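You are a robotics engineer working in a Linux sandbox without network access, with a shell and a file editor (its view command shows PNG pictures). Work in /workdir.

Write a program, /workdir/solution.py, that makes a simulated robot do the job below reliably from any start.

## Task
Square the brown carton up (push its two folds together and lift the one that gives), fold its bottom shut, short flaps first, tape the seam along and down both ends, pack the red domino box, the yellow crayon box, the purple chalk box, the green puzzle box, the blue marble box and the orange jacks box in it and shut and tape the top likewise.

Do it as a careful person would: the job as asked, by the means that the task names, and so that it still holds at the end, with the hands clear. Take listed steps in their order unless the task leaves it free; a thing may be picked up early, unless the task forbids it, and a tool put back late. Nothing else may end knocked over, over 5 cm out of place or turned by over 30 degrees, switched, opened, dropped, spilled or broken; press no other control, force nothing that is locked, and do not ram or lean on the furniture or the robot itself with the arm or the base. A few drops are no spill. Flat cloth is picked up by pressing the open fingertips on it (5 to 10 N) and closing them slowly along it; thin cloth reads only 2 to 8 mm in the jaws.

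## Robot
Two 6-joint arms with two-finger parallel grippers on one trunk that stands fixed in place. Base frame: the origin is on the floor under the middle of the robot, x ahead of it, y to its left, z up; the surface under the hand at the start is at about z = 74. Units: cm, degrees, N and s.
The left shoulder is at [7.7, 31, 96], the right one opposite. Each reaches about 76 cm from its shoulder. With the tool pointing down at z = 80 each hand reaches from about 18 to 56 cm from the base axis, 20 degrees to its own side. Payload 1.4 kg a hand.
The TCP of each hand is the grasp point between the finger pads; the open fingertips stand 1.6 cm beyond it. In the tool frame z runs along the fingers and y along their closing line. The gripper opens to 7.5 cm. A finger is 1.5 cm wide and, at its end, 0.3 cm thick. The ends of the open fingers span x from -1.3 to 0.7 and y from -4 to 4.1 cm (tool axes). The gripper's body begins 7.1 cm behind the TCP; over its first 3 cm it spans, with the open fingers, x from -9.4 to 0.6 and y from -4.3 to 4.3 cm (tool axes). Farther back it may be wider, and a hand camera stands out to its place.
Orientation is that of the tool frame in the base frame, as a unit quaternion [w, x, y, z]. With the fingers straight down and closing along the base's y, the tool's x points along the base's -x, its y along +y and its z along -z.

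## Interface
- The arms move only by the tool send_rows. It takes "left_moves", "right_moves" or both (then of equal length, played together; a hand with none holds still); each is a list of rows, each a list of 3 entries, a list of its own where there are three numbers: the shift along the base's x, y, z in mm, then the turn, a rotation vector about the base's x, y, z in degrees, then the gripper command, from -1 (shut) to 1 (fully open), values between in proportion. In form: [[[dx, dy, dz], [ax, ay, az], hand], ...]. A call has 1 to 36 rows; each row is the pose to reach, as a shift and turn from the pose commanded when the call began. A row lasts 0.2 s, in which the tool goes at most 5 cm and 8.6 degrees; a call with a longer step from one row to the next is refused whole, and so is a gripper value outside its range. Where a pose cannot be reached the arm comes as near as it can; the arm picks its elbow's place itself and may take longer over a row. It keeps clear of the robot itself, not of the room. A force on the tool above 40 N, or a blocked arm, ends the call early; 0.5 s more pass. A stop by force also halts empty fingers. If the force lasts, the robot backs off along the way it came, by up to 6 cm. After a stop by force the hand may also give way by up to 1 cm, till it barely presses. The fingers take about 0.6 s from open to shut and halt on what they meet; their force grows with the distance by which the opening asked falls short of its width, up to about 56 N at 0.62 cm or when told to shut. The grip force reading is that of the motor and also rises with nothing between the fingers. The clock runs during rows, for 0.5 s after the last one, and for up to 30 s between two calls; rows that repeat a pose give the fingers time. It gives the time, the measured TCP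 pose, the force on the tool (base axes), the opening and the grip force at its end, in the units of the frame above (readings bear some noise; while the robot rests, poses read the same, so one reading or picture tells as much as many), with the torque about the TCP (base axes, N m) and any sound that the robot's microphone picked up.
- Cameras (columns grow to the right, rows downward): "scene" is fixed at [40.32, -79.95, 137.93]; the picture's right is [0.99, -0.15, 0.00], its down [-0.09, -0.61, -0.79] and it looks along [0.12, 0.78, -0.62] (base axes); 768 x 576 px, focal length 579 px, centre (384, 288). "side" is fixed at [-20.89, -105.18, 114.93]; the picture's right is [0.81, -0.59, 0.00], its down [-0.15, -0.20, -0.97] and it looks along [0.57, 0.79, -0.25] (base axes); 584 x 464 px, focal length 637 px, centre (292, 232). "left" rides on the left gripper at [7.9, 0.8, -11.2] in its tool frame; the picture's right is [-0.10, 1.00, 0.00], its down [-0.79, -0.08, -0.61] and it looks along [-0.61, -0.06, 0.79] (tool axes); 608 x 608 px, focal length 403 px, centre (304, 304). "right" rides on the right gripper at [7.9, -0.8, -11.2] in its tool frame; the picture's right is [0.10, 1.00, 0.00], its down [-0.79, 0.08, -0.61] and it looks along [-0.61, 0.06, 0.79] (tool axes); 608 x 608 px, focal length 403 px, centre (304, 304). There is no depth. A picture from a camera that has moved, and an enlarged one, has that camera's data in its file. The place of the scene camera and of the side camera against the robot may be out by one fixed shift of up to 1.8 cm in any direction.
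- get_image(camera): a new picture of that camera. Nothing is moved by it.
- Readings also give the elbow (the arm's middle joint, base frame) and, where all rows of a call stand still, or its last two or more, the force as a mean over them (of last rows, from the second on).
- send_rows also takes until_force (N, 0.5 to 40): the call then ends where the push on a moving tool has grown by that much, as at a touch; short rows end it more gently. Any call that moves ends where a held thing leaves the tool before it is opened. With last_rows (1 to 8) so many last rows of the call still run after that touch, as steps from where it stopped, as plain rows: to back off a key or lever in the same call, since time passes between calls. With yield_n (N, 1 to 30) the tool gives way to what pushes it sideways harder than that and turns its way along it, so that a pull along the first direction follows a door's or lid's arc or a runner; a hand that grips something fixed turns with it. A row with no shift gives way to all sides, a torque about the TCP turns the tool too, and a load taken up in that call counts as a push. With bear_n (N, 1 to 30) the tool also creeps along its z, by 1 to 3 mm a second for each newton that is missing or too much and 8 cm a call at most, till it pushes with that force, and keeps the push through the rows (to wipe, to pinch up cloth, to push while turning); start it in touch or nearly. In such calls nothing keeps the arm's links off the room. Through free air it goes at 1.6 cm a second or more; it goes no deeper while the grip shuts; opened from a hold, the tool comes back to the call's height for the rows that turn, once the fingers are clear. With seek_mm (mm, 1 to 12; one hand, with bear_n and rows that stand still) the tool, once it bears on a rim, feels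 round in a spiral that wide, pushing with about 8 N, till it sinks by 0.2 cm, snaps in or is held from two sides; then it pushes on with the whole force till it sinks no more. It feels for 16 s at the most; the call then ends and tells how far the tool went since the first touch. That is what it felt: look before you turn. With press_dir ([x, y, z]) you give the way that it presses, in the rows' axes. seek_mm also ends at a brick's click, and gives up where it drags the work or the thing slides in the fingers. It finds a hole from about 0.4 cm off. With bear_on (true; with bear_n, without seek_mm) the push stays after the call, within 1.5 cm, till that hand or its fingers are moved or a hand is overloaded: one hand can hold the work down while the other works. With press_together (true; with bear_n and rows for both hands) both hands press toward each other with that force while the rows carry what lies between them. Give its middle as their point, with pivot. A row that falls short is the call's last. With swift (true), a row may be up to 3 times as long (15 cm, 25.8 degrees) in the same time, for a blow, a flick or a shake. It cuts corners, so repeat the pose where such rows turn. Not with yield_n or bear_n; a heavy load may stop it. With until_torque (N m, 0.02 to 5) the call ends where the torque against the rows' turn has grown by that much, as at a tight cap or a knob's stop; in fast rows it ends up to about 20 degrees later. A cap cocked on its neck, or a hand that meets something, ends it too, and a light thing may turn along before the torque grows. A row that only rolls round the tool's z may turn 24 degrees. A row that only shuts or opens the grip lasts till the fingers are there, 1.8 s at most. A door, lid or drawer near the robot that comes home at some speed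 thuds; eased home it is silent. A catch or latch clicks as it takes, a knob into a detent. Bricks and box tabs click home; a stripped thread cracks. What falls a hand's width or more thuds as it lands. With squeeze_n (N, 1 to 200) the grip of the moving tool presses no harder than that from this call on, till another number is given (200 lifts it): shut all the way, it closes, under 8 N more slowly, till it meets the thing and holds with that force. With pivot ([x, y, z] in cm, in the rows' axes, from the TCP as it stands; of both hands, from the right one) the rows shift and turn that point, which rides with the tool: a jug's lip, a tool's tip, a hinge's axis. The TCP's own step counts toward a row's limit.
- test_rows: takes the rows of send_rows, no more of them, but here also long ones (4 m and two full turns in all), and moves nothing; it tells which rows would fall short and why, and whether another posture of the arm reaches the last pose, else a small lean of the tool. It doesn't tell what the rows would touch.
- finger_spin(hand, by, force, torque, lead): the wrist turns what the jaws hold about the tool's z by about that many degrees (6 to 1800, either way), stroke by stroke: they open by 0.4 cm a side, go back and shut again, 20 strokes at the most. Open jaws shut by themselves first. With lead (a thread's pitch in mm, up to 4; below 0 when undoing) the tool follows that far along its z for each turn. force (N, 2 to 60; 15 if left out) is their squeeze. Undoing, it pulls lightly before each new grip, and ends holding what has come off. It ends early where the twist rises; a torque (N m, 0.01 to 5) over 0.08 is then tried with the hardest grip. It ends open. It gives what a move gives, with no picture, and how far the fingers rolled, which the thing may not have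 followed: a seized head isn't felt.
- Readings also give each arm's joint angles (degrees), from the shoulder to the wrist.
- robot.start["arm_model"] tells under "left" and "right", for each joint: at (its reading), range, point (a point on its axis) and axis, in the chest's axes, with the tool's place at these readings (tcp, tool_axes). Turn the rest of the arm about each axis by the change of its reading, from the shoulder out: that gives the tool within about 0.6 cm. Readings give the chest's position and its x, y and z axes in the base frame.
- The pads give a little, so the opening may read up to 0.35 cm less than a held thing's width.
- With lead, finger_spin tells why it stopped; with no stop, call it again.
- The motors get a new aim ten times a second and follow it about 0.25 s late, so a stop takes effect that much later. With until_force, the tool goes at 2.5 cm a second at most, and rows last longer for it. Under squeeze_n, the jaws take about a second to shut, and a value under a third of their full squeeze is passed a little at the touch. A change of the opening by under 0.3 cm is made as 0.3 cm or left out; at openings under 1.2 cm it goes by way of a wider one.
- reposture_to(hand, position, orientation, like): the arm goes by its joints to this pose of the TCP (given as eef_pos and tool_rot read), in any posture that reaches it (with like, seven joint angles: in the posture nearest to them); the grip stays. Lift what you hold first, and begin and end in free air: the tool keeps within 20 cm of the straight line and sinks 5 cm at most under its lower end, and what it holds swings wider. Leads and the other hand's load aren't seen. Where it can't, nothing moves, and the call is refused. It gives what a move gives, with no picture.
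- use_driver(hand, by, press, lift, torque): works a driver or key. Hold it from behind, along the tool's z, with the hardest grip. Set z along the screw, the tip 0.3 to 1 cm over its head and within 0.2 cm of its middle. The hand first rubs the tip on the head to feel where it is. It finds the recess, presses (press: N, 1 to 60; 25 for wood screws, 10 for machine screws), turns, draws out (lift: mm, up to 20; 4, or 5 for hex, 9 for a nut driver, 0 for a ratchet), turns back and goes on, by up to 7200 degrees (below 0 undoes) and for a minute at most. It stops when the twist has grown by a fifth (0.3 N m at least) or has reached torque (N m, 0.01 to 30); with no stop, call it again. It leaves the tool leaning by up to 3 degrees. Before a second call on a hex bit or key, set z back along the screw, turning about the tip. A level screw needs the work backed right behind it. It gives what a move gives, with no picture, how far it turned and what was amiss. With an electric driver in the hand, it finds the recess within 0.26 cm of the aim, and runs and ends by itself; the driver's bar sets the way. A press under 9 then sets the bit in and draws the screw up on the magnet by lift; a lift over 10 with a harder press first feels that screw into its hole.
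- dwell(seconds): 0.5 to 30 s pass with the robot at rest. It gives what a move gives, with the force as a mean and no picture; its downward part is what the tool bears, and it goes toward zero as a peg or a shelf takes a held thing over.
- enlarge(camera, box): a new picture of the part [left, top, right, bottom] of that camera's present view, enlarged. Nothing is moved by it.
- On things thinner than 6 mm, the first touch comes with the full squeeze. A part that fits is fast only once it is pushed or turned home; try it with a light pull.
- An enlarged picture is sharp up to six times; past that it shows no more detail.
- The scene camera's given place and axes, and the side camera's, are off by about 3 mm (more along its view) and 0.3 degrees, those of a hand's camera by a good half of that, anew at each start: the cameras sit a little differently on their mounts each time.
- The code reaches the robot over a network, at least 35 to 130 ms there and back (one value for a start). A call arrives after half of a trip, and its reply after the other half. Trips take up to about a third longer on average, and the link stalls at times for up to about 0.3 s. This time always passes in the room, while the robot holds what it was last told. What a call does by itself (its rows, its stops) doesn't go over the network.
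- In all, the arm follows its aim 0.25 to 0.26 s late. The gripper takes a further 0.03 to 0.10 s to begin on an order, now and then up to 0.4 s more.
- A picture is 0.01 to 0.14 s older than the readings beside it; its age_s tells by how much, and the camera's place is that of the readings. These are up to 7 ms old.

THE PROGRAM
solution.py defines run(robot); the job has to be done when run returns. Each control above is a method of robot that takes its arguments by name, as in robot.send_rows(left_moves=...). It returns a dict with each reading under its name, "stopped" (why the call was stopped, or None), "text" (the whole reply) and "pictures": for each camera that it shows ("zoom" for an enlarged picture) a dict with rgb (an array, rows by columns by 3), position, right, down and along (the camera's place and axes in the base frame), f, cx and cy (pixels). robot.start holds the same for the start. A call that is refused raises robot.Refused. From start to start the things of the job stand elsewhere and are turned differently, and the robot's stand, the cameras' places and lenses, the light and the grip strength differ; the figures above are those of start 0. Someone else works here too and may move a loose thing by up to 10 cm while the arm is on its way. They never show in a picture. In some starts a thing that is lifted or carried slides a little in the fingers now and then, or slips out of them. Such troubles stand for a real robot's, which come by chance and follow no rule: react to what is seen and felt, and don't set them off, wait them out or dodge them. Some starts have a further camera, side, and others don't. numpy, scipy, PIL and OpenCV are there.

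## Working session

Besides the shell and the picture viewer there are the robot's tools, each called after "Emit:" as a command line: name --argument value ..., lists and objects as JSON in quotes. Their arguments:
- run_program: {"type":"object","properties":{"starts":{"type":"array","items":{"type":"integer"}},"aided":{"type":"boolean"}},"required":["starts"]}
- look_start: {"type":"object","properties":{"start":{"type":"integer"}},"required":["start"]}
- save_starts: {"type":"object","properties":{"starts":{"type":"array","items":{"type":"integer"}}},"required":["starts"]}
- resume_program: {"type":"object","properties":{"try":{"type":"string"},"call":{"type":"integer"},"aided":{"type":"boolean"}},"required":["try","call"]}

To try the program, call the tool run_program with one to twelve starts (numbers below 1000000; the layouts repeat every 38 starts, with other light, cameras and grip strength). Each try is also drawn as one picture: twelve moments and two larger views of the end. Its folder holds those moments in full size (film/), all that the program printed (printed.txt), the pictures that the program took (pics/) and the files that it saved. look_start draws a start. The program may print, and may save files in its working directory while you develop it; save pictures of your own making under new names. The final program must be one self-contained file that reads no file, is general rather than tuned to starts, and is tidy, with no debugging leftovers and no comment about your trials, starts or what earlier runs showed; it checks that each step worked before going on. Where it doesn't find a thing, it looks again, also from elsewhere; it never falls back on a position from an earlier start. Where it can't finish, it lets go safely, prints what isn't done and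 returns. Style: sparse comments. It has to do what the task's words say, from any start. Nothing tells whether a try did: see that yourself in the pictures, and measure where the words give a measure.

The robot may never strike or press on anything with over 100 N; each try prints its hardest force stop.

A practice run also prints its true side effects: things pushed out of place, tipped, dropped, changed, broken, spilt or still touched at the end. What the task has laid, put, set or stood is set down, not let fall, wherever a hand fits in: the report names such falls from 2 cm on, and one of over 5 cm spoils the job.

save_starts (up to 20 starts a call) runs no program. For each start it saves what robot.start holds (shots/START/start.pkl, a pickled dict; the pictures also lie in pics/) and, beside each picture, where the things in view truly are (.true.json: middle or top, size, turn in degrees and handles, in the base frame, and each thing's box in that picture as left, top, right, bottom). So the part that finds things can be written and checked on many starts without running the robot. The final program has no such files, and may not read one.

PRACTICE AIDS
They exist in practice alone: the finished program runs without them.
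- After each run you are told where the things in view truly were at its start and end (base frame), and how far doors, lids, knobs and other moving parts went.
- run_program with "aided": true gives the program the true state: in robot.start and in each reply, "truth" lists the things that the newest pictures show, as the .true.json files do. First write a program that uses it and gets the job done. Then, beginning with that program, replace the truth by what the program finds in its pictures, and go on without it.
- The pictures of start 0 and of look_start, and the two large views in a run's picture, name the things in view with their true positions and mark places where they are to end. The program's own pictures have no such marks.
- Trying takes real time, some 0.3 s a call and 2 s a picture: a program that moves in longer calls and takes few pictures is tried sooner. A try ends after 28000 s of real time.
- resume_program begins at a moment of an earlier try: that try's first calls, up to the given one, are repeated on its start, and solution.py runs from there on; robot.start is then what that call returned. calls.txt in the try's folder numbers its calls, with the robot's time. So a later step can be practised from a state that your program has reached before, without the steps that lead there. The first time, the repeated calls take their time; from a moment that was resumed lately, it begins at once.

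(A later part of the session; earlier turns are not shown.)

```bash
cd /workdir && sed -n 301,600p src2/i_job.py
```

```text
        def pinch(hand, angle, radius, x=5.8, lean=32, beyond=0.0, back=0.0, off=0.0, tilt=None):
            s = bot.arm[hand].side
            R = rot(u, angle if tilt is None else tilt) @ aim(leaning(s * u, lean), -s * u)
            p = apply(B, (-s * x, WIDE + beyond, 0)) + rot(u, angle) @ (radius * Z + off * v)
            return reaching(p - back * R[:, 2], R)

        def end_grip(angle, back=0.0):
            return pinch("left", angle, 5.5, x=8.2, lean=74, back=back)

        def pin(angle, off):
            return pinch("right", angle, 5.5, x=1.5, lean=45, off=off, tilt=5)

        if ajar < 20:
            bot.jaws(left=6, right=6)
            bot.move(**both(pinch, 15, 10.5, beyond=2.2))
            bot.settle(*HANDS)
            bot.move(**both(pinch, 15, 5, beyond=1), step=1.2)
            bot.move(**both(pinch, 15, 1.3), step=1)
            bot.settle(*HANDS, tries=1)
            bot.move(**both(pinch, 15, 0.8), opening=each(1.5), rows=6)
            bot.jaws(left=0, right=0, squeeze=25, rows=5)
            expect(all(0.1 < bot.width(h) < 1.2 for h in HANDS), "the fingers have missed the far flap")
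            bot.move(**both(pinch, 51, 0.8), push=each(-2.5 * Z), turn=3)
            bot.move(left=bot.goal("left"), opening={"left": 2}, push={"left": 0 * Z, "right": -5 * Z}, rows=3)
            bot.move(left=[pinch("left", 51, 4, x=7.5, lean=45), end_grip(51)], step=1.2, turn=5)
        else:
            bot.jaws(left=3.5)
            self.approach(left=end_grip(ajar, 6), right=shifted(pin(73, 4), 5 * Z))
            bot.settle("left")
            bot.move(left=end_grip(ajar), step=1.2)
        bot.settle("left", tries=1)
        bot.jaws(left=0, squeeze=25, rows=5)
        expect(0.1 < bot.width("left") < 1.2, "the fingers have missed the far flap's end")
        bot.press(left=-6 * Z, right=0 * Z)
        if ajar < 20:
            bot.jaws(right=2)
            bot.move(right=pinch("right", 51, 0.8, back=10), step=1.5)
        bot.move(left=end_grip(74), push={"left": -7 * Z}, turn=2.5)
        bot.jaws(right=0)
        bot.move(right=[shifted(bot.goal("right"), 3 * Z), pin(73, 4)])
        bot.settle("right")
        bot.move(right=pin(73, 0.3), step=1)
        bot.press(right=-13 * Z - 1.5 * v, left=0 * Z)
        bot.move(left=shifted(end_grip(74), 1.1 * Z), opening={"left": 3}, rows=5)
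        bot.move(left=shifted(end_grip(74, 5), 1.1 * Z), step=1.2)
        bot.move(right=pin(90, 0.3), push={"right": -17 * Z}, step=0.5)
        bot.move(left=shifted(end_grip(74, 5), 9 * Z))
        expect(abs(bot.miss("right")[2]) < 1.3, "the far flap is not down")
        self.see_carton([self.upper(0, 90, 90)], reach=2.5)

    def fold_near_flap(self):
        """The left hand pushes it over, and ends pressing on both long flaps."""
        bot, B = self.bot, self.hinges()
        u, v, arm = B[:3, 0], B[:3, 1], bot.arm["left"]
        pinned, drift, more = bot.miss("right") @ v, 0.0, 0.0

        def on_flap(angle, off=0.0):
            R = rot(u, np.interp(angle, (0, 90), (20, 0))) @ aim(leaning(u, 40), -u)
            arm.tip = vec(0.5, -1.8 * np.sign(R[:, 1] @ v), 1.6)
            return reaching(apply(B, (-3, drift - WIDE, 0)) + rot(u, -angle) @ (5.9 * Z - (0.4 + off) * v), R, arm.tip)

        bot.jaws(left=3.6)
        bot.travel("left", shifted(on_flap(0, 1.5), 5 * Z))
        bot.settle("left")
        bot.move(left=on_flap(0, 1.5), step=1.5)
        for angle, force in ((0, 1), (10, 3.5), (20, 5.5), (32, 6.5), (45, 7.5), (60, 8.5), (75, 9.5), (90, 11)):
            way = rot(u, -angle) @ v
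            push = (force + more) * way
            bot.move(left=on_flap(angle), push={"left": push, "right": -19 * Z - v * (push @ v)}, step=1, rows=3)
            drift = bot.miss("right") @ v - pinned
            more = np.clip(more - 1.5 * (bot.tip("left") - apply(on_flap(angle), arm.tip)) @ way, -1, 5)
        arm.tip = FINGERTIP
        bot.press(left=-24 * Z, right=-3 * Z)
        bot.move(right=shifted(bot.goal("right"), 5 * Z + 3 * u), push={"right": 0 * Z}, step=1)
        expect(abs(bot.tip("left")[2] - B[2, 3] - 0.7) < 1.3, "the long flaps are not down")
        self.see_carton([self.upper(90, 90, 90)], reach=2, free=["right"])

    def hold_down(self):
        """The left hand presses on the seam near its left end."""
        bot, B = self.bot, self.hinges()
        T = reaching(apply(B, (-8.3, 0, 0.4)), aim(leaning(B[:3, 0], 40), -B[:3, 0]), vec(0.5, 0, 1.6))
        if not np.any(bot.arm["left"].push):
            bot.jaws(left=3.6, rows=2)
            self.approach(left=shifted(T, 5 * Z))
        elif gap(bot.goal("left"), T)[0] > 2.5:
            bot.move(left=shifted(bot.goal("left"), 2 * Z), push={"left": 0 * Z}, step=0.6)
        else:
            return
        bot.move(left=shifted(T, 2.2 * Z))
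        bot.move(left=T, push={"left": -18 * Z}, step=0.6)

    def tape_half(self, length):
        """Tapes the right end, and sees that the tape then reaches this far along the seam."""
        bot = self.bot
        for force in (5, 6, 7):
            if not self.held:
                self.pick_gun()
            if not np.any(bot.arm["left"].push):
                self.hold_down()
            self.strip(self.hinges(), force, self.hold_down)
            self.rest_gun()
            if length > 15:
                self.let_up()
            B = self.hinges()
            close = self.glance("right", apply(B, (6, 0, -2)), 30, B[:3, 0] - 0.4 * X, 45)
            views = self.see_carton([self.upper(90, 90, 90)], reach=2, views=[close] if close else [])
            down, along = self.tape_seen(self.hinges(), views)
            if down > 4 and along > length:
                return self.let_up()
        raise Failure("the tape does not stick")

    def let_up(self):
        if np.any(self.bot.arm["left"].push):
            self.bot.move(left=shifted(self.bot.goal("left"), 4 * Z), push={"left": 0 * Z}, step=1)
            self.see_carton(free=HANDS)

    def fold_and_tape(self):
        """Folds the upper flaps down from where they stand, and lays the first strip."""
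        near, short, far = self.things["carton"][0].flaps
        self.stage_gun()
        self.slide(self.spot, within=(1.5, 4) if far < 20 else (4, 8))
        if near < 40:
            if short < 45:
                self.fold_short_flaps(120)
            self.fold_far_flap(far)
            self.fold_near_flap()
        self.tape_half(12)

    def tape_on(self):
        self.stage_gun()
        self.slide(self.spot, within=(3, 7))
        self.tape_half(20.5)

    def turn_over(self):
        if self.things["carton"][0].roll == -90:
            self.slide(self.spot, within=(4, 8))
            self.tumble(vec(0, -2.5, 1.8), LYING, vec(47, -19))
        if self.things["carton"][0] is LYING:
            self.set_on_end(UPRIGHT)

    def way_in(self, name):
        """The toy's poses from over the carton down to its place, where it stands on its inner edge."""
        x, side = SLOTS[name][0], np.sign(SLOTS[name][1])
        last = pose(SLOTS[name], rot(X, 21 * side)) @ pose(side * TOYS[name][1] / 2 * Y)
        poses = [pose((0.4 * x, 0, 19.5)), pose((0.85 * x, 0, 9)),
                 pose(last[:3, 3] * (0.93, 0.55, 1) + 4 * Z, rot(X, 13 * side)), last]
        return [self.where("carton") @ P @ pose(R=rot(Z, 180 * (x < 0))) for P in poses]

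    def stow(self, name):
        """Lowers the toy that the right hand holds into the carton, and takes the hand out."""
        bot, arm = self.bot, self.bot.arm["right"]
        self.approach(right=self.way_in(name)[0] @ arm.grip)
        way = [T @ arm.grip for T in self.way_in(name)]
        bot.creep("right", [blend(a, b, t) for a, b, ts in zip(way, way[1:], ((0.25, 0.6, 1), (1,), (0.4, 0.75))) for t in ts])
        bot.move(right=way[3], step=0.5, turn=2)
        expect(abs(bot.width("right") - TOYS[name][1]) < 0.6, f"the {name} box has left the hand")
        arm.weight = 0.0
        bot.press(right=-2 * Z, rows=3)
        bot.press(right=0 * Z, rows=1)
        bot.jaws(right=TOYS[name][1] + 0.9)
        del self.held["right"]
        arm.carry()
        bot.move(right=[shifted(way[3], -2.2 * way[3][:3, 2] + 0.5 * Z), way[2]], step=0.9)
        bot.move(right=way[1::-1], opening={"right": 1}, step=1.8)

    def look_inside(self):
        """The toys whose colour the carton shows more of than at the last look."""
        T, before = self.where("carton"), self.inside
        view = self.glance("right", T[:3, 3] + 4 * Z, 29, T[:3, 0], 75)
        self.see_carton(reach=2, views=[view] if view else [])
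        if view:
            within = (np.abs(apply(inv(self.where("carton")), CELLS)[..., :2]) < (LONG, WIDE)).all(-1)
            self.inside = {name: 0.25 * from_above(view, name, 4)[1][within].sum() for name in TOYS}
        return [name for name in TOYS if self.inside[name] > before[name] + 3]

    def find_fallen(self, name):
        shape, T = self.things["carton"]
        if name in TOYS and shape is UPRIGHT and gap(T, self.where(name))[0] < 16 and name in self.look_inside():
            del self.things[name]
        else:
            self.find(name)

    def pack(self, name):
        size = TOYS[name]
        grip, opening = toy_grip(size, 0, 24 if SLOTS[name][0] else 3, 0, 1.7), size[1] + 2

        def handy(T):
            return max((self.ease("right", slid(T, (0, 0, turn)) @ grip, opening, [name]), turn) for turn in (0, 180))

        def places():
            T = self.where("carton")
            found = self.free_places(name, np.arange(27, 54, 3), np.arange(-11, 11, 3), (0, 30, 60, 90, -40),
                                     [block((-14, 14), (-11, 11), (-1, 9), None, T)])
            found.sort(key=lambda p: gap(p[1], placed(38, -3, 30))[0] + abs(yaw_of(p[1]) - 30) / 15 - min(p[0], 6))
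            return (T for room, T in found[:80] if room > 2 and handy(T)[0] > 0.8)

        def plan():
            shape, T = self.things[name]
            ease, turn = handy(T)
            if ease < 0.2:
                raise Moved(f"the {name} box has moved")
            self.things[name] = shape, slid(T, (0, 0, turn))
            return grip, opening, np.eye(4)

        if name not in self.things:
            return
        self.slide(vec(np.clip(self.spot[0] - 4, 40, 43), -26), within=(2.5, 6))
        for _ in range(3):
            if self.things[name][0].size != size:
                self.draw_near(name)
        expect(self.things[name][0].size == size, f"the {name} box does not lie flat")
        if handy(self.where(name))[0] < 0.6:
            self.move_toy(name, places)
        self.take("right", name, plan, TOY_SQUEEZE, size[1], TOY_WEIGHT)
        self.stow(name)
        self.look_inside()

    def recover(self):
        """Lets go, and sees how the carton has been left."""
        self.let_go()
        if self.table is None:
            return
        shape = self.things["carton"][0]
        if shape.roll == 0:
            shapes = [carton(0, wall) for wall in (2, 25, 50, 70, 90, 110)] + [carton(-90)]
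        elif shape is LYING:
            shapes = [LYING, UPRIGHT]
        else:
            flaps = ((0, 0, 0), (0, 30, 0), (0, 65, 0), (0, 65, 25), (0, 70, 40), (0, 75, 53), (25, 75, 53), (53, 85, 53), (90, 90, 90))
            shapes = [shape] + [self.upper(*f) for f in flaps] + [LYING] * (shape.roll < 0 and shape.flaps[0] == 90)
        self.see_carton(shapes, reach=6, turn=30, free=HANDS)

    def persist(self, step, *args):
        """Does a step; after a mishap, puts things in order and does it again."""
        mishaps = 0.0
        while True:
            try:
                if mishaps:
                    self.recover()
                return step(*args)
            except Failure as trouble:
                mishaps += 0.5 if isinstance(trouble, Moved) else 1
                if mishaps >= 4:
                    raise

    def steps(self):
        def seal(end):
            return [(f"folding the {end} shut", self.fold_and_tape),
                    (f"turning the carton for the {end}'s second strip", lambda: self.slide(self.spot, half_turn=True)),
                    (f"taping the {end}'s second end", self.tape_on)]

        return [("finding the carton", self.calibrate), ("finding the other things", self.survey),
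                ("making room", self.make_room), ("squaring the carton", self.square), ("standing it on end", self.stand),
                *seal("bottom"), ("turning it upright", self.turn_over),
                *[(f"packing the {name} box", lambda name=name: self.pack(name)) for name in TOYS],
                *seal("top"), ("putting the tape gun back", self.return_gun)]

    def leave(self):
        """Lets go of everything, and takes the hands clear."""
        for step in (self.let_go, self.return_gun, lambda: self.bot.stand_back(BENCH)):
            try:
                step()
            except Failure as trouble:
                print("While clearing up:", trouble)


def run(robot):
    job = Job(robot)
    steps = job.steps()
    for i, (what, step) in enumerate(steps):
        try:
            job.persist(step)
        except Failure as trouble:
            print(f"Stopped: {trouble}. Not done: {', '.join(what for what, _ in steps[i:])}.")
            break
    else:
        print("The carton is packed and taped.")
    job.leave()
```

```bash
cd /workdir && cat src2/g_hand.py
```

```text
# ---------------------------------------------------------------- handling

POSTURES = np.array([aim(leaning(rot(Z, way) @ X, lean), rot(Z, spin) @ X) for lean in (0, 15, 30, 45, 60)
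                     for way in range(0, 360 if lean else 1, 30) for spin in range(5, 365, 30)])
TOY_SQUEEZE, TOY_WEIGHT, GUN_WEIGHT = 18, 1.2, 4.5


def both(function, *args, **options):
    return {h: function(h, *args, **options) for h in HANDS}


def each(value):
    return {h: value for h in HANDS}


def backed(T, by=1.0):
    """The pose from which a grip is approached."""
    return shifted(T, by * (4.5 * Z - 3.5 * T[:3, 2]))


def toy_grip(size, flip, lean, along, depth):
    """The tool's pose in a toy's frame; the fingers lean away from the camera's side, and reach depth below its top."""
    R = rot(Z, flip) @ aim(leaning(X, lean), -X)
    corner = vec(0.7 if lean > 0 else -1.3, 0, 1.6)
    p = reaching((along, 0, 0), R, vec(-0.3, 0, 1.2))[:3, 3] * (1, 1, 0)
    return pose(p + Z * (max(size[2] - depth, 0.4) - (R @ corner)[2]), R)


class Handler(Lookout):
    """Takes things, puts them down and slides the carton."""

    def clearance(self, pts, but=()):
        """How far the points keep from the things."""
        near = [(s, T) for name, (s, T) in self.things.items()
                if name not in but and np.linalg.norm(pts - T[:3, 3], axis=1).min() < (12 if name in TOYS else 40)]
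        return min([s.clearance(apply(inv(T), pts)).min() for s, T in near], default=9.0)

    def in_the_way(self, shape, T):
        """Whether a thing at this pose lies where the carton needs room."""
        return any(zone.outside(apply(T, shape.rows[:, 0])).min() < 0 for zone in self.zones)

    def ease(self, hand, T, opening, but=()):
        """How well the hand can come to this grip: at least 0 if it can, and 1 with room to spare."""
        arm, stations = self.bot.arm[hand], [T, backed(T, 0.4), backed(T)]
        reach = arm.margin(T, stations[2]) - 2
        if reach < 0:
            return reach - 9
        pts = np.vstack([apply(U, outline(opening)) for U in stations[:2]])
        body = pts[np.tile(outline(opening)[:, 2] < -3, 2)]
        ease = min(1.0, reach / 8, self.clearance(pts, but) - 0.25, body[:, 2].min() - TABLE - 1.5)
        return ease if pts[:, 0].min() > TRUNK_FRONT + 5 else min(ease, arm.from_trunk(arm.ik(T)[0]) - 0.7)

    def take(self, hand, name, plan, squeeze, width, weight):
        """Grips a thing and lifts it a little. plan() gives the grip in its frame, the opening, and the grip's skew."""
        bot, arm = self.bot, self.bot.arm[hand]
        for _ in range(5):
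            grip, opening, skew = plan()
            shape, T = self.things[name]
            bot.jaws(**{hand: opening}, rows=2)
            bot.make_way(hand, T @ skew @ grip)
            bot.travel(hand, backed(T @ skew @ grip))
            bot.settle(hand, tries=1)
            seen = locate([bot.view(hand)], shape, T, 1.5, 10)
            if not seen.sure:
                self.find(name)
                continue
            self.things[name] = shape, seen.T
            if gap(seen.T, T)[0] > 1.2 or gap(seen.T, T)[1] > 8:
                continue
            goal = seen.T @ skew @ grip
            bot.move(**{hand: backed(goal, 0.5)})
            bot.settle(hand, within=0.15)
            bot.move(**{hand: goal}, step=1.0)
            bot.settle(hand, within=0.3, tries=2 * int(bot.miss(hand)[2] < 1.0))
            if np.linalg.norm(bot.miss(hand)) < 0.9:
                bot.jaws(**{hand: 0}, squeeze=squeeze, rows=7)
                if abs(bot.width(hand) - width + 0.1) < 0.5:
                    slid_by = inv(skew) @ inv(seen.T) @ bot.read(hand)
                    arm.carry(shape, shifted(grip, (slid_by[:3, 3] - grip[:3, 3]) * (1, 0, 1)), weight)
                    self.held[hand] = name, *self.things.pop(name), opening
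                    bot.move(**{hand: shifted(goal, 3.5 * Z)}, step=1.2)
                    return
                bot.jaws(**{hand: opening})
            bot.move(**{hand: backed(goal)})
            self.find(name)
        raise Failure(f"the {name} cannot be gripped")

    def release(self, hand, T, opening):
        """Lowers what the hand holds till it rests at T, and opens."""
        bot, arm = self.bot, self.bot.arm[hand]
        goal = T @ arm.grip
        bot.move(**{hand: shifted(goal, 1.5 * Z)}, step=1.5)
        bot.settle(hand, tries=2)
        bot.move(**{hand: goal}, step=0.5)
        arm.weight = 0.0
        bot.press(**{hand: -1.0 * Z}, rows=3)
        bot.press(**{hand: 0 * Z}, rows=1)
        bot.jaws(**{hand: opening}, rows=4)
        name, shape, _, _ = self.held.pop(hand)
        self.things[name] = shape, T
        arm.carry()

    def put(self, hand, T, opening):
        bot, arm = self.bot, self.bot.arm[hand]
        goal = T @ arm.grip
        bot.make_way(hand, goal)
        bot.travel(hand, shifted(goal, 4.5 * Z), step=2.5)
        self.release(hand, T, opening)
        bot.move(**{hand: backed(goal)}, step=1.5)

    def find(self, name):
        if name == "gun":
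            self.search(name, [GUN], HANDS[::-1])
            return
        (a, b, c), before = TOYS[name], self.where(name)
        shapes = [toy(name, size) for size in ((a, b, c), (a, c, b), (b, c, a))]
        self.search(name, shapes, HANDS if before[1, 3] > 0 else HANDS[::-1])
        shape, T = self.things[name]
        self.things[name] = shape, slid(T, (0, 0, 180 * (T[:3, 0] @ before[:3, 0] < 0)))

    def find_fallen(self, name):
        self.find(name)

    def let_go(self):
        """Eases off, sets down what the hands hold, and looks for what has slipped out of them."""
        bot, fallen = self.bot, []
        for hand, arm in bot.arm.items():
            if hand in self.held:
                bot.jaws(**{hand: 0})
                if bot.width(hand) < 1.0:
                    name, shape, _, _ = self.held.pop(hand)
                    T = bot.read(hand) @ inv(arm.grip)
                    self.things[name] = shape, placed(T[0, 3], T[1, 3], yaw_of(T))
                    fallen.append(name)
            if hand not in self.held:
                arm.carry()
                bot.jaws(**{hand: max(bot.width(hand), 3.0 * (bot.width(hand) > 0.1))})
            arm.goal, arm.trim = bot.read(hand), np.zeros(6)
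            bot.press(**{hand: 0 * Z})
        for hand in HANDS:
            bot.back_off(hand)
        for name in fallen:
            self.find_fallen(name)
        for hand, (_, _, T, opening) in list(self.held.items()):
            self.put(hand, T, opening)

    def toy_grips(self, hand, name):
        """Ways to grip the toy, the best first: their merit, the grip, the opening and the skew."""
        (shape, T), found = self.things[name], []
        size, arm = shape.size, self.bot.arm[hand]
        for twist, tilt in ((0, 0), (12, 0), (-12, 0), (0, 9), (0, -9), (12, 9), (-12, 9), (12, -9), (-12, -9)):
            skew = pose(Z * 3 * sind(abs(tilt)), rot(Z, twist) @ rot(X, tilt))
            for flip, lean, along, depth in product((0, 180), (-15, 0, 15, 30, 42, 52), (0, -1, 1), (2.6, 1.6)):
                grip = toy_grip(size, flip, lean, along * (size[0] / 2 - 2.2), depth)
                if arm.margin(T @ skew @ grip) < 2:
                    continue
                for spare in (2.2, 1.3)[:1 + (twist == 0)]:
                    opening = min(7.5, size[1] + spare + abs(twist) / 20)
                    ease = self.ease(hand, T @ skew @ grip, opening, [name])
                    cost = abs(twist) / 30 + abs(tilt) / 20 + abs(lean) / 150 + 0.2 * abs(along) - 0.15 * (depth + spare)
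                    if ease > -0.4:
                        found.append((min(ease, 0.7) * (1 if ease > 0 else 5) - cost, grip, opening, skew))
            if len(found) > 30 and max(f[0] for f in found) > 1:
                break
        return sorted(found, key=lambda f: -f[0])

    def poking(self, hand, points, but):
        """The hand's poses, all turned alike, with a shut fingertip on each of the points; or None."""
        arm = self.bot.arm[hand]
        away = unit((np.mean(points, 0) - arm.base) * (1, 1, 0))
        for least, lean, spin in product((5, 0.5), (20, 32, 42, 50, 56, 62), (0, 80, -80)):
            R = aim(leaning(away, lean), rot(Z, spin) @ -away)
            poses = [reaching(p, R, vec(0.7 * cosd(spin), 0, 1.6)) for p in points]
            body = np.vstack([apply(T, outline(0.0)[outline(0.0)[:, 2] < -3]) for T in poses])
            if arm.margin(*poses, shifted(poses[0], 2.5 * Z)) > least:
                trunk = min(arm.from_trunk(arm.ik(T)[0]) for T in poses)
                if body[:, 2].min() > TABLE + 2 and self.clearance(body, but) > 0.8 and trunk > 1:
                    return poses
        return None

    def drag(self, paths, force):
        """Presses the fingertips down on something, and draws it along by their friction."""
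        bot = self.bot
        bot.move(**{h: shifted(path[0], 1.3 * Z) for h, path in paths.items()})
        bot.settle(*paths, tries=1)
        bot.move(**{h: path[0] for h, path in paths.items()}, push={h: -force * Z for h in paths}, rows=4)
        bot.move(**{h: path[1:] + path[-1:] for h, path in paths.items()}, step=0.9)
        lags = {h: -bot.miss(h) * (1, 1, 0) for h in paths}
        bot.move(**{h: shifted(path[-1], lags[h]) for h, path in paths.items()}, rows=3)
        bot.move(**{h: path[-1] for h, path in paths.items()}, rows=2)
        bot.move(**{h: shifted(path[-1], 4.5 * Z) for h, path in paths.items()}, push={h: 0 * Z for h in paths}, rows=5)

    def draw_near(self, name):
        """Drags a toy closer that lies beyond a grip, or over onto its face if it stands on a narrow side."""
        bot, (shape, T) = self.bot, self.things[name]
        hand = min(HANDS, key=lambda h: np.linalg.norm(bot.arm[h].base - T[:3, 3]))
        home = unit((bot.arm[hand].base - T[:3, 3]) * (1, 1, 0))
        ways = [far * rot(Z, a) @ home for far in (9, 6) for a in (0, 25, -25, 50, -50)]
        if shape.size != TOYS[name]:
            ways = [side * (shape.size[2] + 1) * T[:3, 1] for side in (1, -1)]
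        way = max(ways, key=lambda d: min(2.0, *(self.clearance(self.corners(name) + t * d, [name]) for t in (0.5, 1))))
        top = T[:3, 3] + shape.size[2] * Z + 0.5 * home
        path = self.poking(hand, [top, top + way], [name])
        expect(path, f"the {name} box is out of reach")
        bot.jaws(**{hand: 0}, rows=2)
        bot.make_way(hand, path[0])
        bot.travel(hand, shifted(path[0], 4 * Z + 3 * home))
        self.drag({hand: path}, 4)
        self.things[name] = shape, shifted(T, way)
        self.find(name)

    def free_places(self, name, xs, ys, yaws, zones=()):
        """Poses on the table for a thing, each with its distance from the others and from the zones."""
        shape, places = self.things[name][0], []
        rim = shape.rows[::2, 0]
        for x, y, yaw in product(xs, ys, yaws):
            T = placed(x, y, yaw)
            pts = apply(T, rim)
            if self.table.inset(pts) > 1.0 and all(zone.outside(pts).min() > 0.7 for zone in zones):
                places.append((self.clearance(pts, [name]), T))
        return places

    def move_toy(self, name, places):
        """Brings a toy to the first of these places that a hand can serve."""
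        for _ in range(4):
            options = sorted(((g[0] + 0.2 * (h == "left"), h, *g[1:]) for h in HANDS for g in self.toy_grips(h, name)),
                             key=lambda o: -o[0])[:40]
            choice = next(((o, T) for least in (0.7, 0) for first in (options[:8], options[8:]) for T in places()
                           for o in first if self.ease(o[1], T @ o[2], o[3], [name]) >= least), None)
            if choice is None:
                self.draw_near(name)
                continue
            (_, hand, grip, opening, skew), target = choice
            planned = self.things[name]

            def plan():
                off = gap(self.where(name), planned[1])
                if self.things[name][0] is not planned[0] or off[0] > 1.2 or off[1] > 8:
                    raise Moved(f"the {name} box has moved")
                return grip, opening, skew

            self.take(hand, name, plan, TOY_SQUEEZE, planned[0].size[1], TOY_WEIGHT)
            return self.put(hand, target, opening)
        raise Failure(f"the {name} box cannot be moved")

    def approach(self, **poses):
        """Brings the hands near the carton, and makes sure that it is still where it was."""
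        self.bot.make_way(*next(iter(poses.items())))
        for hand, T in poses.items():
            self.bot.travel(hand, T)
        shape, T = self.things["carton"]
        views = [self.bot.view("scene", T[:3, 3] + shape.middle * Z, 28)] + [self.bot.view(h) for h in poses]
        near, far = locate(views, shape, T, 1, 4), locate(views, shape, T, 10, 12)
        if far.fair and far.merit > near.merit - 0.05:
            if gap(T, far.T)[0] > 1.6 or gap(T, far.T)[1] > 5:
                self.things["carton"] = shape, far.T
                raise Moved("the carton has moved")

    def lay_out(self, place):
        """Drags the flat carton to a place, with its length across the robot."""
        for _ in range(8):
            T = self.where("carton")
            turn = wrap(-90 - yaw_of(T))
            if np.linalg.norm(T[:2, 3] - place) < 2 and abs(turn) < 5:
                return
            frames = [blend(T, placed(*place, yaw_of(T) + np.clip(turn, -65, 65)), t) for t in np.linspace(0, 1, 7)]
            for bearing in (125, 100, 145):
                way = frames[3][:3, :3].T @ rot(Z, bearing) @ X
                paths = {h: self.poking(h, [apply(F, r * way + 0.9 * Z) for F in frames], ["carton"])
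                         for h, r in (("left", 10), ("right", -8.5))}
                if all(paths.values()):
                    break
            expect(all(paths.values()), "the hands cannot reach the carton")
            self.bot.jaws(left=0, right=0, rows=2)
            self.approach(**{h: shifted(path[0], 4.5 * Z) for h, path in paths.items()})
            self.drag(paths, 3.5)
            self.things["carton"] = FLAT, frames[-1]
            self.see_carton(reach=3, turn=12, free=HANDS)
        raise Failure("the carton does not slide")

    def fingering(self, hand, frames, normal, half, height):
        """The hand's poses, one for each frame of the carton, with a fingertip on the middle of this face."""
        arm, top = self.bot.arm[hand], self.things["carton"][0].corners[:, 2].max()
        pts = outline(0.0) - FINGERTIP
        far = np.linalg.norm(pts, axis=1)
        middle = blend(frames[0], frames[-1], 0.5)
        choices = []
        for follow in (1.0, 0.5, 0.0)[:1 + 2 * (gap(frames[0], frames[-1])[1] > 10)]:
            poses, scores = [], []
            for T in frames:
                R = rot(Z, (1 - follow) * wrap(yaw_of(middle) - yaw_of(T))) @ POSTURES
                p = pts @ R.transpose(0, 2, 1)
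                z = p[..., 2] + height
                out = -np.where((far < 2.5) & (z < top), p @ normal, 9).min(1)
                room = np.minimum(np.maximum(p @ normal + out[:, None], z - top), z)
                scores.append((room / np.minimum(far, 9).clip(1))[:, far > 2.5].min(1))
                poses.append((R, np.outer(half + out, normal) + height * Z))
            for i, score in enumerate(np.min(scores, 0)):
                if score > 0.08:
                    choices.append((min(score, 0.4), [T @ reaching(p[i], R[i]) for T, (R, p) in zip(frames, poses)]))
        best = (-np.inf, None)
        for score, path in sorted(choices, key=lambda c: -c[0]):
            if 50 * score + 15 < best[0]:
                break
            above = shifted(path[0], 5 * Z + 2.5 * frames[0][:3, :3] @ normal)
            after = shifted(path[-1], 2.5 * frames[-1][:3, :3] @ normal)
            merit = 50 * score + min(15, arm.margin(path[0], path[-1])) - 3 * abs(path[0][2, 2] + 0.8)
            if merit > best[0] and arm.margin(above, *path) > 2:
                qs = [arm.ik(T)[0] for T in (above, *path, after)]
                room = min(self.clearance(apply(T, outline(0.0)), ["carton"]) for T in path)
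                if np.abs(np.diff(qs, axis=0)).max() < 60 and min(map(arm.from_trunk, qs)) > 1:
                    best = max(best, (merit + 10 * min(0, room - 1), path), key=lambda b: b[0])
        return best[1]

    def clamp(self, normal, goal):
        """One stroke: presses the fingertips on two opposite faces and takes the carton to the goal."""
        bot, (shape, T) = self.bot, self.things["carton"]
        half = (vec(LONG, WIDE, 0) + BOARD) @ np.abs(normal)
        count = 1 + int(np.ceil(max(gap(T, goal)[1] / 23, gap(T, goal)[0] / 12, 1)))
        frames = [blend(T, goal, t) for t in np.linspace(0, 1, count)]
        normals = {"left": normal, "right": -normal}
        paths = {h: self.fingering(h, frames, n, half, shape.middle - 0.7) for h, n in normals.items()}
        if not all(paths.values()):
            return False

        def outward(hand, i):
            return frames[i][:3, :3] @ normals[hand]

        def hands(i, out, up=0.0):
            return {h: shifted(paths[h][i], out * outward(h, i) + up * Z) for h in HANDS}

        def squeeze(i):
            return {h: -6 * outward(h, i) for h in HANDS}

        bot.jaws(left=0, right=0, rows=2)
        self.approach(**hands(0, 2.5, 5))
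        bot.move(**hands(0, 1.5), step=1.5)
        bot.settle(*HANDS)
        bot.move(**hands(0, 0), push=squeeze(0), rows=6)
        out = np.mean([bot.miss(h) @ outward(h, 0) for h in HANDS])
        for i in range(1, count if abs(out) < 1.3 else 0):
            self.things["carton"] = shape, frames[i]
            bot.move(**hands(i, out), push=squeeze(i), step=1.0, turn=4)
        i = -1 if abs(out) < 1.3 else 0
        if i:
            bot.move(**{h: shifted(U, -bot.miss(h) * (1, 1, 0)) for h, U in hands(i, out).items()}, rows=3)
        bot.move(**hands(i, out + 0.5), push=each(0 * Z), rows=4)
        bot.move(**{h: [hands(i, 2.5)[h], hands(i, 2.5, 5)[h]] for h in HANDS}, step=1.5)
        self.see_carton(reach=3, turn=12, free=HANDS)
        return True

    def slide(self, place, half_turn=False, within=(1.5, 4.0)):
        """Slides the carton to a place, with its length across the robot."""
        shape, T = self.things["carton"]
        turn = (120 - yaw_of(T)) % 360 - 30 if half_turn else wrap(-90 - yaw_of(T), 180)
        for count in range(10):
            T = self.where("carton")
            slack = 1 + 0.4 * np.clip(count - 3 * half_turn, 0, 3)
            if np.linalg.norm(T[:2, 3] - place) < slack * within[0] and abs(turn) < slack * within[1]:
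                self.things["carton"] = shape, T if T[1, 0] < 0 else slid(T, (0, 0, 180))
                return
            strokes = []
            for normal, most in product((X, -X, Y, -Y)[:4 if shape.roll % 180 else 2], (46, 32, 18)):
                bearing = wrap(yaw_of(T) + atand(normal[1], normal[0]) - 90)
                step = np.clip(bearing + turn, -most, most) - bearing
                if abs(bearing) < 62 and (abs(turn - step) < max(abs(turn) - 8, 0.1) or abs(turn) < within[1]):
                    strokes.append((abs(turn - step) + abs(bearing) / 10, normal, step))
            strokes.sort(key=lambda s: s[0])
            goals = [(n, placed(*(T[:2, 3] + t * (place - T[:2, 3])), yaw_of(T) + step))
                     for t in (1, 0.5) for _, n, step in strokes]
            expect(any(self.clamp(*g) for g in goals), "the hands cannot reach round the carton")
            turn -= wrap(yaw_of(self.where("carton")) - yaw_of(T))
        raise Failure("the carton does not slide")
```

```bash
cd /workdir && cat src2/h_gun.py src2/c_things.py src2/e_cal.py src2/f_look.py
```

```text
# ---------------------------------------------------------------- the tape gun

TAPING_GRIP = pose(HANDLE, aim(leaning(X, 15), X))
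CARRYING_GRIPS = [reaching((along, HANDLE[1], 0.7), aim(leaning(way * X, lean), -X), vec(0.7 * (way > 0) - 1.3 * (way < 0), 0, 1.6))
                  for lean, way in ((15, 1), (28, 1), (40, 1), (50, 1), (0, 1), (15, -1)) for along in (-9.5, -11.5, -14)]


class Gunner(Handler):
    """Moves the tape gun, and lays tape with it."""

    def carrying_grip(self, *poses):
        for least in (0.5, 0):
            for grip in CARRYING_GRIPS:
                clear = GUN.parts[0].outside(apply(grip, outline(2.2))).min() > 0.3
                if clear and all(self.ease("right", T @ grip, 5.5, ["gun"]) >= least for T in poses):
                    return grip
        return None

    def move_gun(self, T):
        def plan():
            grip = self.carrying_grip(self.where("gun"), T)
            expect(grip is not None, "the tape gun is out of reach")
            return grip, 5.5, np.eye(4)

        self.take("right", "gun", plan, 200, 2.2, GUN_WEIGHT)
        self.put("right", T, 5.5)
        self.see_gun()

    def see_gun(self):
        seen = locate([self.bot.view("right")], GUN, self.where("gun"), 3, 15)
        if seen.sure:
            self.things["gun"] = GUN, seen.T
        else:
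            self.find("gun")

    def gun_ready(self, T, least=0.0):
        return self.ease("right", T @ TAPING_GRIP, 5.5, ["gun"]) >= least and not self.in_the_way(GUN, T)

    def stage_gun(self):
        """Lays the gun out of the way, turned so that the wrist can take it for taping."""
        for _ in range(3):
            now = self.where("gun")
            if self.gun_ready(now):
                return
            places = self.free_places("gun", np.arange(32, 66, 3), np.arange(-76, -44, 3), (10, 22, 35, -110, -125), self.zones)
            places.sort(key=lambda p: gap(p[1], now)[0] + gap(p[1], now)[1] / 8 - 3 * min(p[0], 4))
            T = next((T for least in (0.9, 0.3) for room, T in places
                      if room > 1.5 and self.gun_ready(T, least) and self.carrying_grip(now, T) is not None), None)
            expect(T is not None, "there is no place within reach for the tape gun")
            self.move_gun(T)
        raise Failure("the tape gun cannot be laid ready")

    def return_gun(self):
        for _ in range(3):
            if self.gun_home is None:
                return
            off = gap(*(T @ pose((-4, -1, 0)) for T in (self.where("gun"), self.gun_home)))
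            if off[0] < 2 and off[1] < 10:
                return
            self.move_gun(self.gun_home)
        raise Failure("the tape gun is not back in its place")

    def pick_gun(self):
        def plan():
            if not self.gun_ready(self.where("gun")):
                raise Moved("the tape gun has moved")
            return TAPING_GRIP, 5.5, np.eye(4)

        self.take("right", "gun", plan, 200, 2.2, GUN_WEIGHT)
        self.sit_gun(self.bot.arm["right"].grip)

    def rest_gun(self):
        self.put("right", *self.held["right"][2:])
        self.see_gun()

    def sit_gun(self, grip):
        self.bot.arm["right"].carry(GUN, grip, GUN_WEIGHT, apply(inv(grip), ROLLER))

    def see_gun_held(self):
        """Sees how the gun, held upright, sits between the pads."""
        bot, arm = self.bot, self.bot.arm["right"]
        views = [bot.view("right")]
        tool = bot.read("right")
        guess = tool @ inv(arm.grip)
        views.append(bot.view("scene", guess[:3, 3], 20))

        def slip(T, x):
            return nudged(tool, x) @ inv(tool) @ T

        def fit(x, z, turn):
            start = slip(guess, vec(x, 0, z, 0, turn, 0))
            return Sighting(views, GUN, start, (1.2, 0.8, 0.5, 0.3, 0.2), slip, (0.5, 0.15, 0.5, 1.5, 5, 1.5))

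        seen = max((fit(*x) for x in product((0, -1.2, 1.2), (0, -0.8, 0.8), (0, -7, 7, -16, 16))),
                   key=lambda s: s.share + min(s.count, 80) / 200 - 0.01 * gap(s.T, guess)[1])
        expect(seen.share > 0.5 and seen.count > 25, "the tape gun is not to be seen in the hand")
        self.sit_gun(inv(seen.T) @ tool)

    def strip(self, B, force, midway):
        """Rolls tape up the right end wall and along the seam to past its middle. B lies amid the upper hinges."""
        bot, arm, u = self.bot, self.bot.arm["right"], B[:3, 0]
        wall, top, aside = LONG + BOARD + 0.9, 1.3, 0.0

        def roller_at(x, z, tilt):
            down, axle = leaning(-u, tilt), np.cross(u, Z)
            R = np.column_stack([down, np.cross(axle, down), axle])
            return reaching(apply(B, (x, aside, z)), R, ROLLER) @ arm.grip

        def go(x, z, tilt=12, push=(0, 0), step=0.6, rows=2, steer=0.6):
            nonlocal aside
            pushes = {"right": push[0] * u + push[1] * Z, "left": bot.arm["left"].push[2] * Z - 0.6 * push[0] * u}
            bot.move(right=roller_at(x, z, tilt), push=pushes, step=step, turn=4, rows=rows)
            at = apply(inv(B), bot.tip("right"))
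            aside = np.clip(aside - steer * at[1], -2, 2)
            return at

        def up_the_wall():
            go(wall + 2.5, -6.2, step=1.5, steer=0)
            bot.settle("right")
            bot.heard = ""
            edge, ahead = go(wall, -6.2, push=(-1, 0))[0], 0.0
            for z, share in ((-6.4, 0.6), (-6.4, 1), (-4.6, 1), (-3, 1), (-1.6, 1), (-0.5, 0.9), (top - 0.9, 0.7)):
                at = go(np.clip(edge, wall - 2, wall + 2), z - ahead, push=(-share * force, share * (z < 0)))
                if at[2] > 0:
                    break
                edge, ahead = at[0], np.clip(ahead + 0.7 * (at[2] - z) * (z > -6), -1, 2)
            expect(abs(edge - wall) < 2, "the roller is not on the carton's wall")
            return edge

        bot.travel("right", roller_at(wall + 6, -5, 12), step=2.5)
        self.see_gun_held()
        for shift in (0, 1.5, -3):
            B, aside = B @ pose(shift * Y), 0.0
            edge = up_the_wall()
            if "rip" in bot.heard:
                go(edge - 0.2, top + 1.1, push=(-0.5, 0))
                go(edge - 2.1, top + 0.9)
                at = go(edge - 2.1, top, push=(-1, -force - 1), rows=5)
                for x, tilt in ((8.5, 15), (6.5, 15), (4.5, 15), (2, 22), (0, 25), (-2, 25)):
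                    expect(at[2] > -1.5, "the roller is not on the carton")
                    if x == 2:
                        midway()
                    rips = bot.heard.count("rip")
                    at = go(x, np.clip(at[2], top - 1, top + 1), tilt, push=(-1.5, -force - 3))
                    force = min(force + (bot.heard.count("rip") == rips), 8)
                go(at[0], at[2], 30, steer=0, rows=4)
                go(at[0], at[2] + 4, 35, steer=0, step=1)
                go(8, 10, 30, step=2, steer=0)
                break
            go(edge, -1, steer=0)
            go(edge + 2.5, -1, steer=0, step=1)
        go(19, 7, 20, step=2, steer=0)
        self.see_gun_held()

    def tape_seen(self, B, views):
        """How far tape runs from the top's right edge: down the end wall, and along the seam."""
        runs = []
        for way, normal, length in ((-Z, X, 7), (-X, Z, 21.5)):
            steps = np.arange(0.8, length, 0.5)
            line = apply(B, (LONG + BOARD) * X + steps[:, None, None] * way + np.outer((-4.5, -1.1, 1.1, 4.5), Y))
            taped = np.zeros(len(steps), bool)
            for view in views:
                if unit(apply(inv(B), view.T[:3, 3]) - LONG * X) @ normal > 0.15:
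                    pixels = view.project(line)
                    tint = np.log(view.sample(view.rgb, pixels) + 0.01) @ (1, 0, -1)
                    card = np.where(view.sample(view.free, pixels[:, ::3]) > 0.99, tint[:, ::3], 9).min(1)
                    middle = np.where(view.sample(view.free, pixels[:, 1:3]) > 0.99, tint[:, 1:3], 0).max(1)
                    taped |= (middle > card + 0.2) & (card > 0.1)
            bare = ~(taped[:-1] | taped[1:])
            runs.append(steps[np.append(bare, True).argmax()])
        return runs


# ---------------------------------------------------------------- the things

LONG, WIDE, BOARD, FLAP, HINGE = 11.0, 7.5, 0.35, 7.62, 4.57


def panels(wall, bottom, top, frame):
    """The carton's boards. In the frame, at its middle, x runs along the long walls and y to its top."""
    lean, parts = WIDE * vec(cosd(wall), 0, sind(wall)), []
    folds = [-LONG * X - lean, LONG * X - lean, LONG * X + lean, -LONG * X + lean]
    for i in range(4):
        a, b = folds[i], folds[(i + 1) % 4]
        half, hinge = np.linalg.norm(b - a) / 2, HINGE - BOARD * (i % 2)
        T = frame @ pose((a + b) / 2, np.column_stack([unit(b - a), Y, np.cross(unit(b - a), Y)]))
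        parts.append(block((-half, half), (-hinge, hinge), (-BOARD, 0), "card", T))
        for end, angle in ((-1, bottom[i]), (1, top[i])):
            if angle is not None:
                F = T @ pose((0, end * hinge, -BOARD / 2), rot(X, end * angle))
                parts.append(block((0.25 - half, half - 0.25), (0, end * FLAP), (-BOARD / 2, BOARD / 2), "card", F))
    return parts


OPEN, SHUT = (0, 0, 0, 0), (90, 90, 90, 90)


@lru_cache(maxsize=None)
def carton(roll, wall=90, bottom=OPEN, top=OPEN):
    """The carton on the table, rolled about its length: 0 on a long wall, -90 bottom up, 90 upright."""
    frame = pose(R=rot(X, roll))
    low = min(part.corners[:, 2].min() for part in panels(wall, bottom, top, frame))
    shape = Shape(panels(wall, bottom, top, shifted(frame, -low * Z)), 1.0)
    shape.middle, shape.roll, shape.wall, shape.flaps = -low, roll, wall, (0, 0, 0)
    return shape


TOYS = {"red": (10, 4.8, 3.4), "yellow": (9.2, 5.2, 2.2), "purple": (8.5, 4.5, 2.6),
        "green": (7.5, 5.5, 3.6), "blue": (7, 5, 3.6), "orange": (6.2, 4.4, 3.0)}


@lru_cache(maxsize=None)
def toy(colour, size):
    shape = Shape([block((-size[0] / 2, size[0] / 2), (-size[1] / 2, size[1] / 2), (0, size[2]), colour)], 0.6)
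    shape.size = size
    return shape


ROLLER, HANDLE = vec(10.9, -6.1, 3.2), vec(-8.6, -3.0, 2.3)
GUN = Shape([disc((0, 0), 5.4, (0.8, 5.6), "tape"), disc((0, 0), 3.65, (5.5, 5.65), "red"),
             block((-18.8, -5.8), (-4.1, -1.9), (1.7, 4.1), "red"), disc(ROLLER, 1.2, (0.8, 5.6), "black")], 0.7)
SIGN = Shape([block((0, 0.4), (-21.1, 21.1), (0, 30.1), "white", pose(R=rot(Y, 30)))], 1.5)


# ---------------------------------------------------------------- calibration

FLAT = carton(0, wall=2)
ARM_DOUBT = vec(0.6, 0.6, 0.6, 2.5, 2.5, 2.5, 0.9, 0.9, 0.9, 0.15, 0.15, 0.15, 0.2, 0.2, 0.2)
SCENE_DOUBT = vec(1.0, 1.0, 1.0, 0.3, 0.3, 0.3)


def difference(A, B):
    D = inv(A) @ B
    return np.concatenate([D[:3, 3], to_rotvec(D[:3, :3])])


def resect(view, shape, T, swing):
    """Fits the view's camera to a thing at T. Returns the fit's covariance, or None if the thing isn't there."""
    sight = T[:3, 3] - view.T[:3, 3]
    grid = np.radians(np.arange(-swing, swing + 0.1)) * np.linalg.norm(sight)
    shifts = (grid[:, None, None] * view.T[:3, 0] + grid[:, None] * view.T[:3, 1]).reshape(-1, 3)
    rolls = np.arange(-(swing // 2), swing // 2 + 1) * 2.0
    scores = np.array([view.agreement(shape, turned(T, rot(sight, r), T[:3, 3]), shifts, 0.8)[0] for r in rolls])
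    i, k = np.unravel_index(scores.argmax(), scores.shape)
    R = from_rotvec(np.degrees(np.cross(unit(sight), unit(sight + shifts[k])))) @ rot(sight, rolls[i])
    start, x = pose(view.T[:3, 3], R.T @ view.T[:3, :3]), np.zeros(6)
    scale = np.linalg.norm(sight) / view.f
    for reach in (1.2, 0.8, 0.5, 0.3, 0.2, 0.15):
        view.T = nudged(start, x)
        p, at, normal, count = view.edges(shape, T, reach)

        def misses(x):
            return ((view.project(apply(T, p), nudged(start, x)) - at) * normal).sum(1) * scale

        x, H = robust_fit(misses, x, reach / 2.5, vec(5, 5, 5, 30, 30, 30))
    view.T = nudged(start, x)
    good = (np.abs(misses(x)) < 0.1).sum()
    return 0.15 ** 2 * np.linalg.inv(H) if good > max(45, 0.5 * count) else None


def viewpoints(bot, hand, target, count):
    """Poses from which the hand sees the target, with joint angles as unlike as can be."""
    arm, random, found = bot.arm[hand], np.random.default_rng(0), []
    for _ in range(1500):
        eye = target + random.uniform((-28, -28, 24), (14, 28, 44))
        T = watching(target, eye, random.normal(size=3))
        q, margin = arm.ik(T)
        if margin > 10 and abs(q[4] - 90) < 60 and arm.balls(q)[:, 2].min() > TABLE + 12 and T[0, 3] < 58:
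            if arm.chain(q)[3][0] > 20 and bot.room(hand, q) > 6:
                found.append(q)
        if len(found) == 90:
            break
    if len(found) < count:
        raise Failure(f"the {hand} hand cannot get a look at the carton")
    found = np.array(found)
    chosen = [found[found[:, 5].argmin()]]
    while len(chosen) < count:
        apart = np.linalg.norm((found[:, None] - chosen) * (1.5, 1, 1, 1, 1, 0.6), axis=2).min(1)
        chosen.append(found[apart.argmax()])
    return [arm.fk(q) for q in sorted(chosen, key=lambda q: q[5])]


def adjust(bot, fits, T):
    """Finds the errors of arms and cameras from views fitted to a thing at T; gives its pose and the views' misfits."""
    slack = {True: vec(0.1, 0.1, 0.1, 0.16, 0.16, 0.16), False: vec(0.05, 0.05, 0.05, 0.02, 0.02, 0.02)}
    weights = [np.linalg.inv(np.linalg.cholesky(cov + np.diag(slack[v.camera in HANDS] ** 2))) for v, cov in fits]
    doubt = np.concatenate([(5, 5, 10), SCENE_DOUBT, ARM_DOUBT, ARM_DOUBT])

    def misfits(x):
        bot.scene_error = x[3:9]
        for arm, part in zip(bot.arm.values(), x[9:].reshape(2, -1)):
            arm.offset, arm.shift, arm.mount = np.split(part, (6, 9))
        moved = T @ inv(slid(T, x))
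        return np.array([w @ difference(v.T, moved @ bot.lens(v)) for (v, _), w in zip(fits, weights)])

    x = least_squares(lambda x: np.concatenate([misfits(x).ravel(), x / doubt]), 0 * doubt, x_scale=doubt,
                      loss="soft_l1", f_scale=2.0, max_nfev=25).x
    return slid(T, x), np.linalg.norm(misfits(x), axis=1)


# ---------------------------------------------------------------- finding things

# the colour that gives a thing away, its height and the size of its patch
MARKS = {"carton": ("card", 0.5, 20), "gun": ("tape", 4, 8), **{c: (c, 0.7 * s[2], 4) for c, s in TOYS.items()}}
BENCH = np.array([(x, y, TABLE + 2) for x in (32, 44, 56) for y in range(-50, 40, 12)], float)


class Lookout:
    """Knows where the things are."""

    def __init__(self, robot):
        self.bot = Bot(robot)
        self.things, self.held, self.table_views, self.zones = self.bot.obstacles, {}, [], []
        self.table = self.gun_home = None

    def where(self, name):
        return self.things[name][1]

    def corners(self, name):
        shape, T = self.things[name]
        return apply(T, shape.corners)

    def glance(self, hand, target, away=34.0, side=None, steep=65):
        """A view of the target from the hand's camera, or None if the arm cannot get one."""
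        bot, arm, choices = self.bot, self.bot.arm[hand], []
        home = unit((arm.base - target) * (1, 1, 0) if side is None else side)
        for rise, bearing, far in product((75, 60, 45, 33), (0, -35, 35), (1, 1.3)):
            side = rot(Z, bearing) @ home
            T = watching(target, target + far * away * (side * cosd(rise) + Z * sind(rise)), side)
            q, margin = arm.ik(T)
            if margin > 5 and bot.room(hand, q) > 4:
                choices.append((abs(rise - steep) + abs(bearing) / 3 + 50 * far, T))
        if not choices:
            return None
        bot.travel(hand, min(choices, key=lambda c: c[0])[1])
        return bot.view(hand)

    def scan(self, view, name, shapes):
        """The best sighting of the thing among the patches of its colour, or None."""
        colour, height, size = MARKS[name]
        others = [(s, T) for n, (s, T) in self.things.items() if n in ("gun", "sign") and n != name]
        found = []
        for p in spots(view, colour, height, size, 4):
            taken = any(s.clearance(apply(inv(T), p + 2 * Z)) < 1 for s, T in others)
            if not taken and (name not in TOYS or self.table is None or self.table.inset([p]) > -4):
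                found += [locate([view], shape, pose(p), 2 + size / 3, 90 if name in TOYS else 180) for shape in shapes]
        return max((s for s in found if s.sure), key=lambda s: s.merit, default=None)

    def sweep(self, hands, near):
        """Views of the table: the scene camera's, then the hands', nearest first."""
        self.bot.stand_back(BENCH if near is None else near + 6 * np.vstack([np.eye(3), -np.eye(3)[:2]]))
        yield self.bot.view("scene", vec(46, 8, TABLE) if near is None else near, 32)
        yield self.bot.view("scene")
        targets = [(h, vec(x, y * self.bot.arm[h].side, TABLE)) for h in hands for y in (15, 55, 35, -5) for x in (42, 62)]
        if near is not None:
            targets = [(hands[0], near)] + sorted(targets, key=lambda t: np.linalg.norm(t[1] - near))
        for hand, target in targets:
            self.bot.stand_back(target[None], [h for h in HANDS if h != hand])
            view = self.glance(hand, target)
            if view:
                yield view

    def search(self, name, shapes, hands=HANDS):
        near = self.where(name)[:3, 3] if name in self.things else None
        for view in self.sweep(hands, near):
            seen = self.scan(view, name, shapes)
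            if seen:
                self.things[name] = seen.shape, seen.T
                return view
        raise Failure(f"the {name} is not to be found")

    def see_carton(self, shapes=None, guess=None, reach=1.5, turn=5.0, free=(), views=()):
        """Finds the carton near the guess, in the likeliest of these shapes. The free hands may go and look."""
        bot = self.bot
        shapes, guess = shapes or [self.things["carton"][0]], self.where("carton") if guess is None else guess
        middle = guess[:3, 3] + shapes[0].middle * Z
        bot.stand_back(apply(guess, shapes[0].corners[::3]), free)
        views = [bot.view("scene", middle, 21 + reach), *views]

        def best(reach, turn):
            return max((locate(views, shape, guess, reach, turn) for shape in shapes), key=lambda s: s.merit)

        seen = best(reach, turn)
        if not seen.sure or seen.share < 0.8 or seen.doubt > 0.15:
            idle = [h for h in HANDS if not np.any(bot.arm[h].push) and all(v.camera != h for v in views)]
            views += filter(None, (self.glance(h, middle, 40) if h in free else bot.view(h) for h in idle))
            seen = best(reach, turn)
        if not seen.fair or seen.merit < 0.8:
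            views[0] = bot.view("scene", middle, 36)
            near, far = best(reach, turn), best(14, 60)
            if far.fair and (not seen.fair or far.merit > near.merit + 0.1):
                seen = far
        expect(seen.fair, "the carton is not to be seen as it should be")
        self.things["carton"] = seen.shape, seen.T
        return views

    def calibrate(self):
        """Takes the flat carton as a target, to learn where the hands and the cameras truly are."""
        bot = self.bot
        for _ in range(3):
            self.search("carton", [FLAT])
            bot.stand_back(self.corners("carton")[::3])
            T = self.where("carton")
            views = [bot.view("scene", T[:3, 3], 26)]
            sign = locate([bot.view("scene")], SIGN, pose(T[:3, 3] + 24 * X), 26, 45)
            if sign.sure:
                self.things["sign"] = SIGN, sign.T
            for hand in HANDS:
                for U in viewpoints(bot, hand, T[:3, 3], 8):
                    bot.travel(hand, U)
                    views.append(bot.view(hand))
                bot.stand_back(self.corners("carton")[::3], [hand])
            views.append(bot.view("scene", T[:3, 3], 26))
            fits = [(v, resect(v, FLAT, T, 2 if v.camera == "scene" else 6)) for v in views]
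            fits = [(v, cov) for v, cov in fits if cov is not None]
            T, misfit = adjust(bot, fits, T)
            good = [v.camera for (v, _), m in zip(fits, misfit) if m < 6]
            if good.count("scene") == 2 and min(good.count(h) for h in HANDS) >= 5:
                break
        else:
            raise Failure("the cameras and the arms do not agree")
        for h, arm in bot.arm.items():
            arm.goal, arm.turning = bot.read(h), bot.joints(h)
        for view in views:
            view.T = bot.lens(view)
        self.things["carton"], self.table_views = (FLAT, T), views[::2]

    def survey(self):
        bot = self.bot
        bot.stand_back(BENCH)
        whole, close = bot.view("scene"), bot.view("scene", vec(48, 14, TABLE), 30)
        if "sign" in self.things:
            self.things["sign"] = SIGN, locate([whole], SIGN, self.where("sign"), 4, 4).T
        looks = [self.glance("right", vec(x, y, TABLE), 40) for x, y in ((58, -58), (38, -62))]
        looks = [v for v in looks if v]
        self.table, self.table_views = Tabletop(self.table_views + [whole] + looks), []
        for name, views in [("gun", looks + [whole])] + [(colour, [close, whole]) for colour in TOYS]:
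            shape = GUN if name == "gun" else toy(name, TOYS[name])
            seen = next(filter(None, (self.scan(v, name, [shape]) for v in views)), None)
            if seen:
                self.things[name] = shape, seen.T
            else:
                self.search(name, [shape], HANDS[::-1] if name == "gun" else HANDS)
        self.gun_home = self.where("gun")
```

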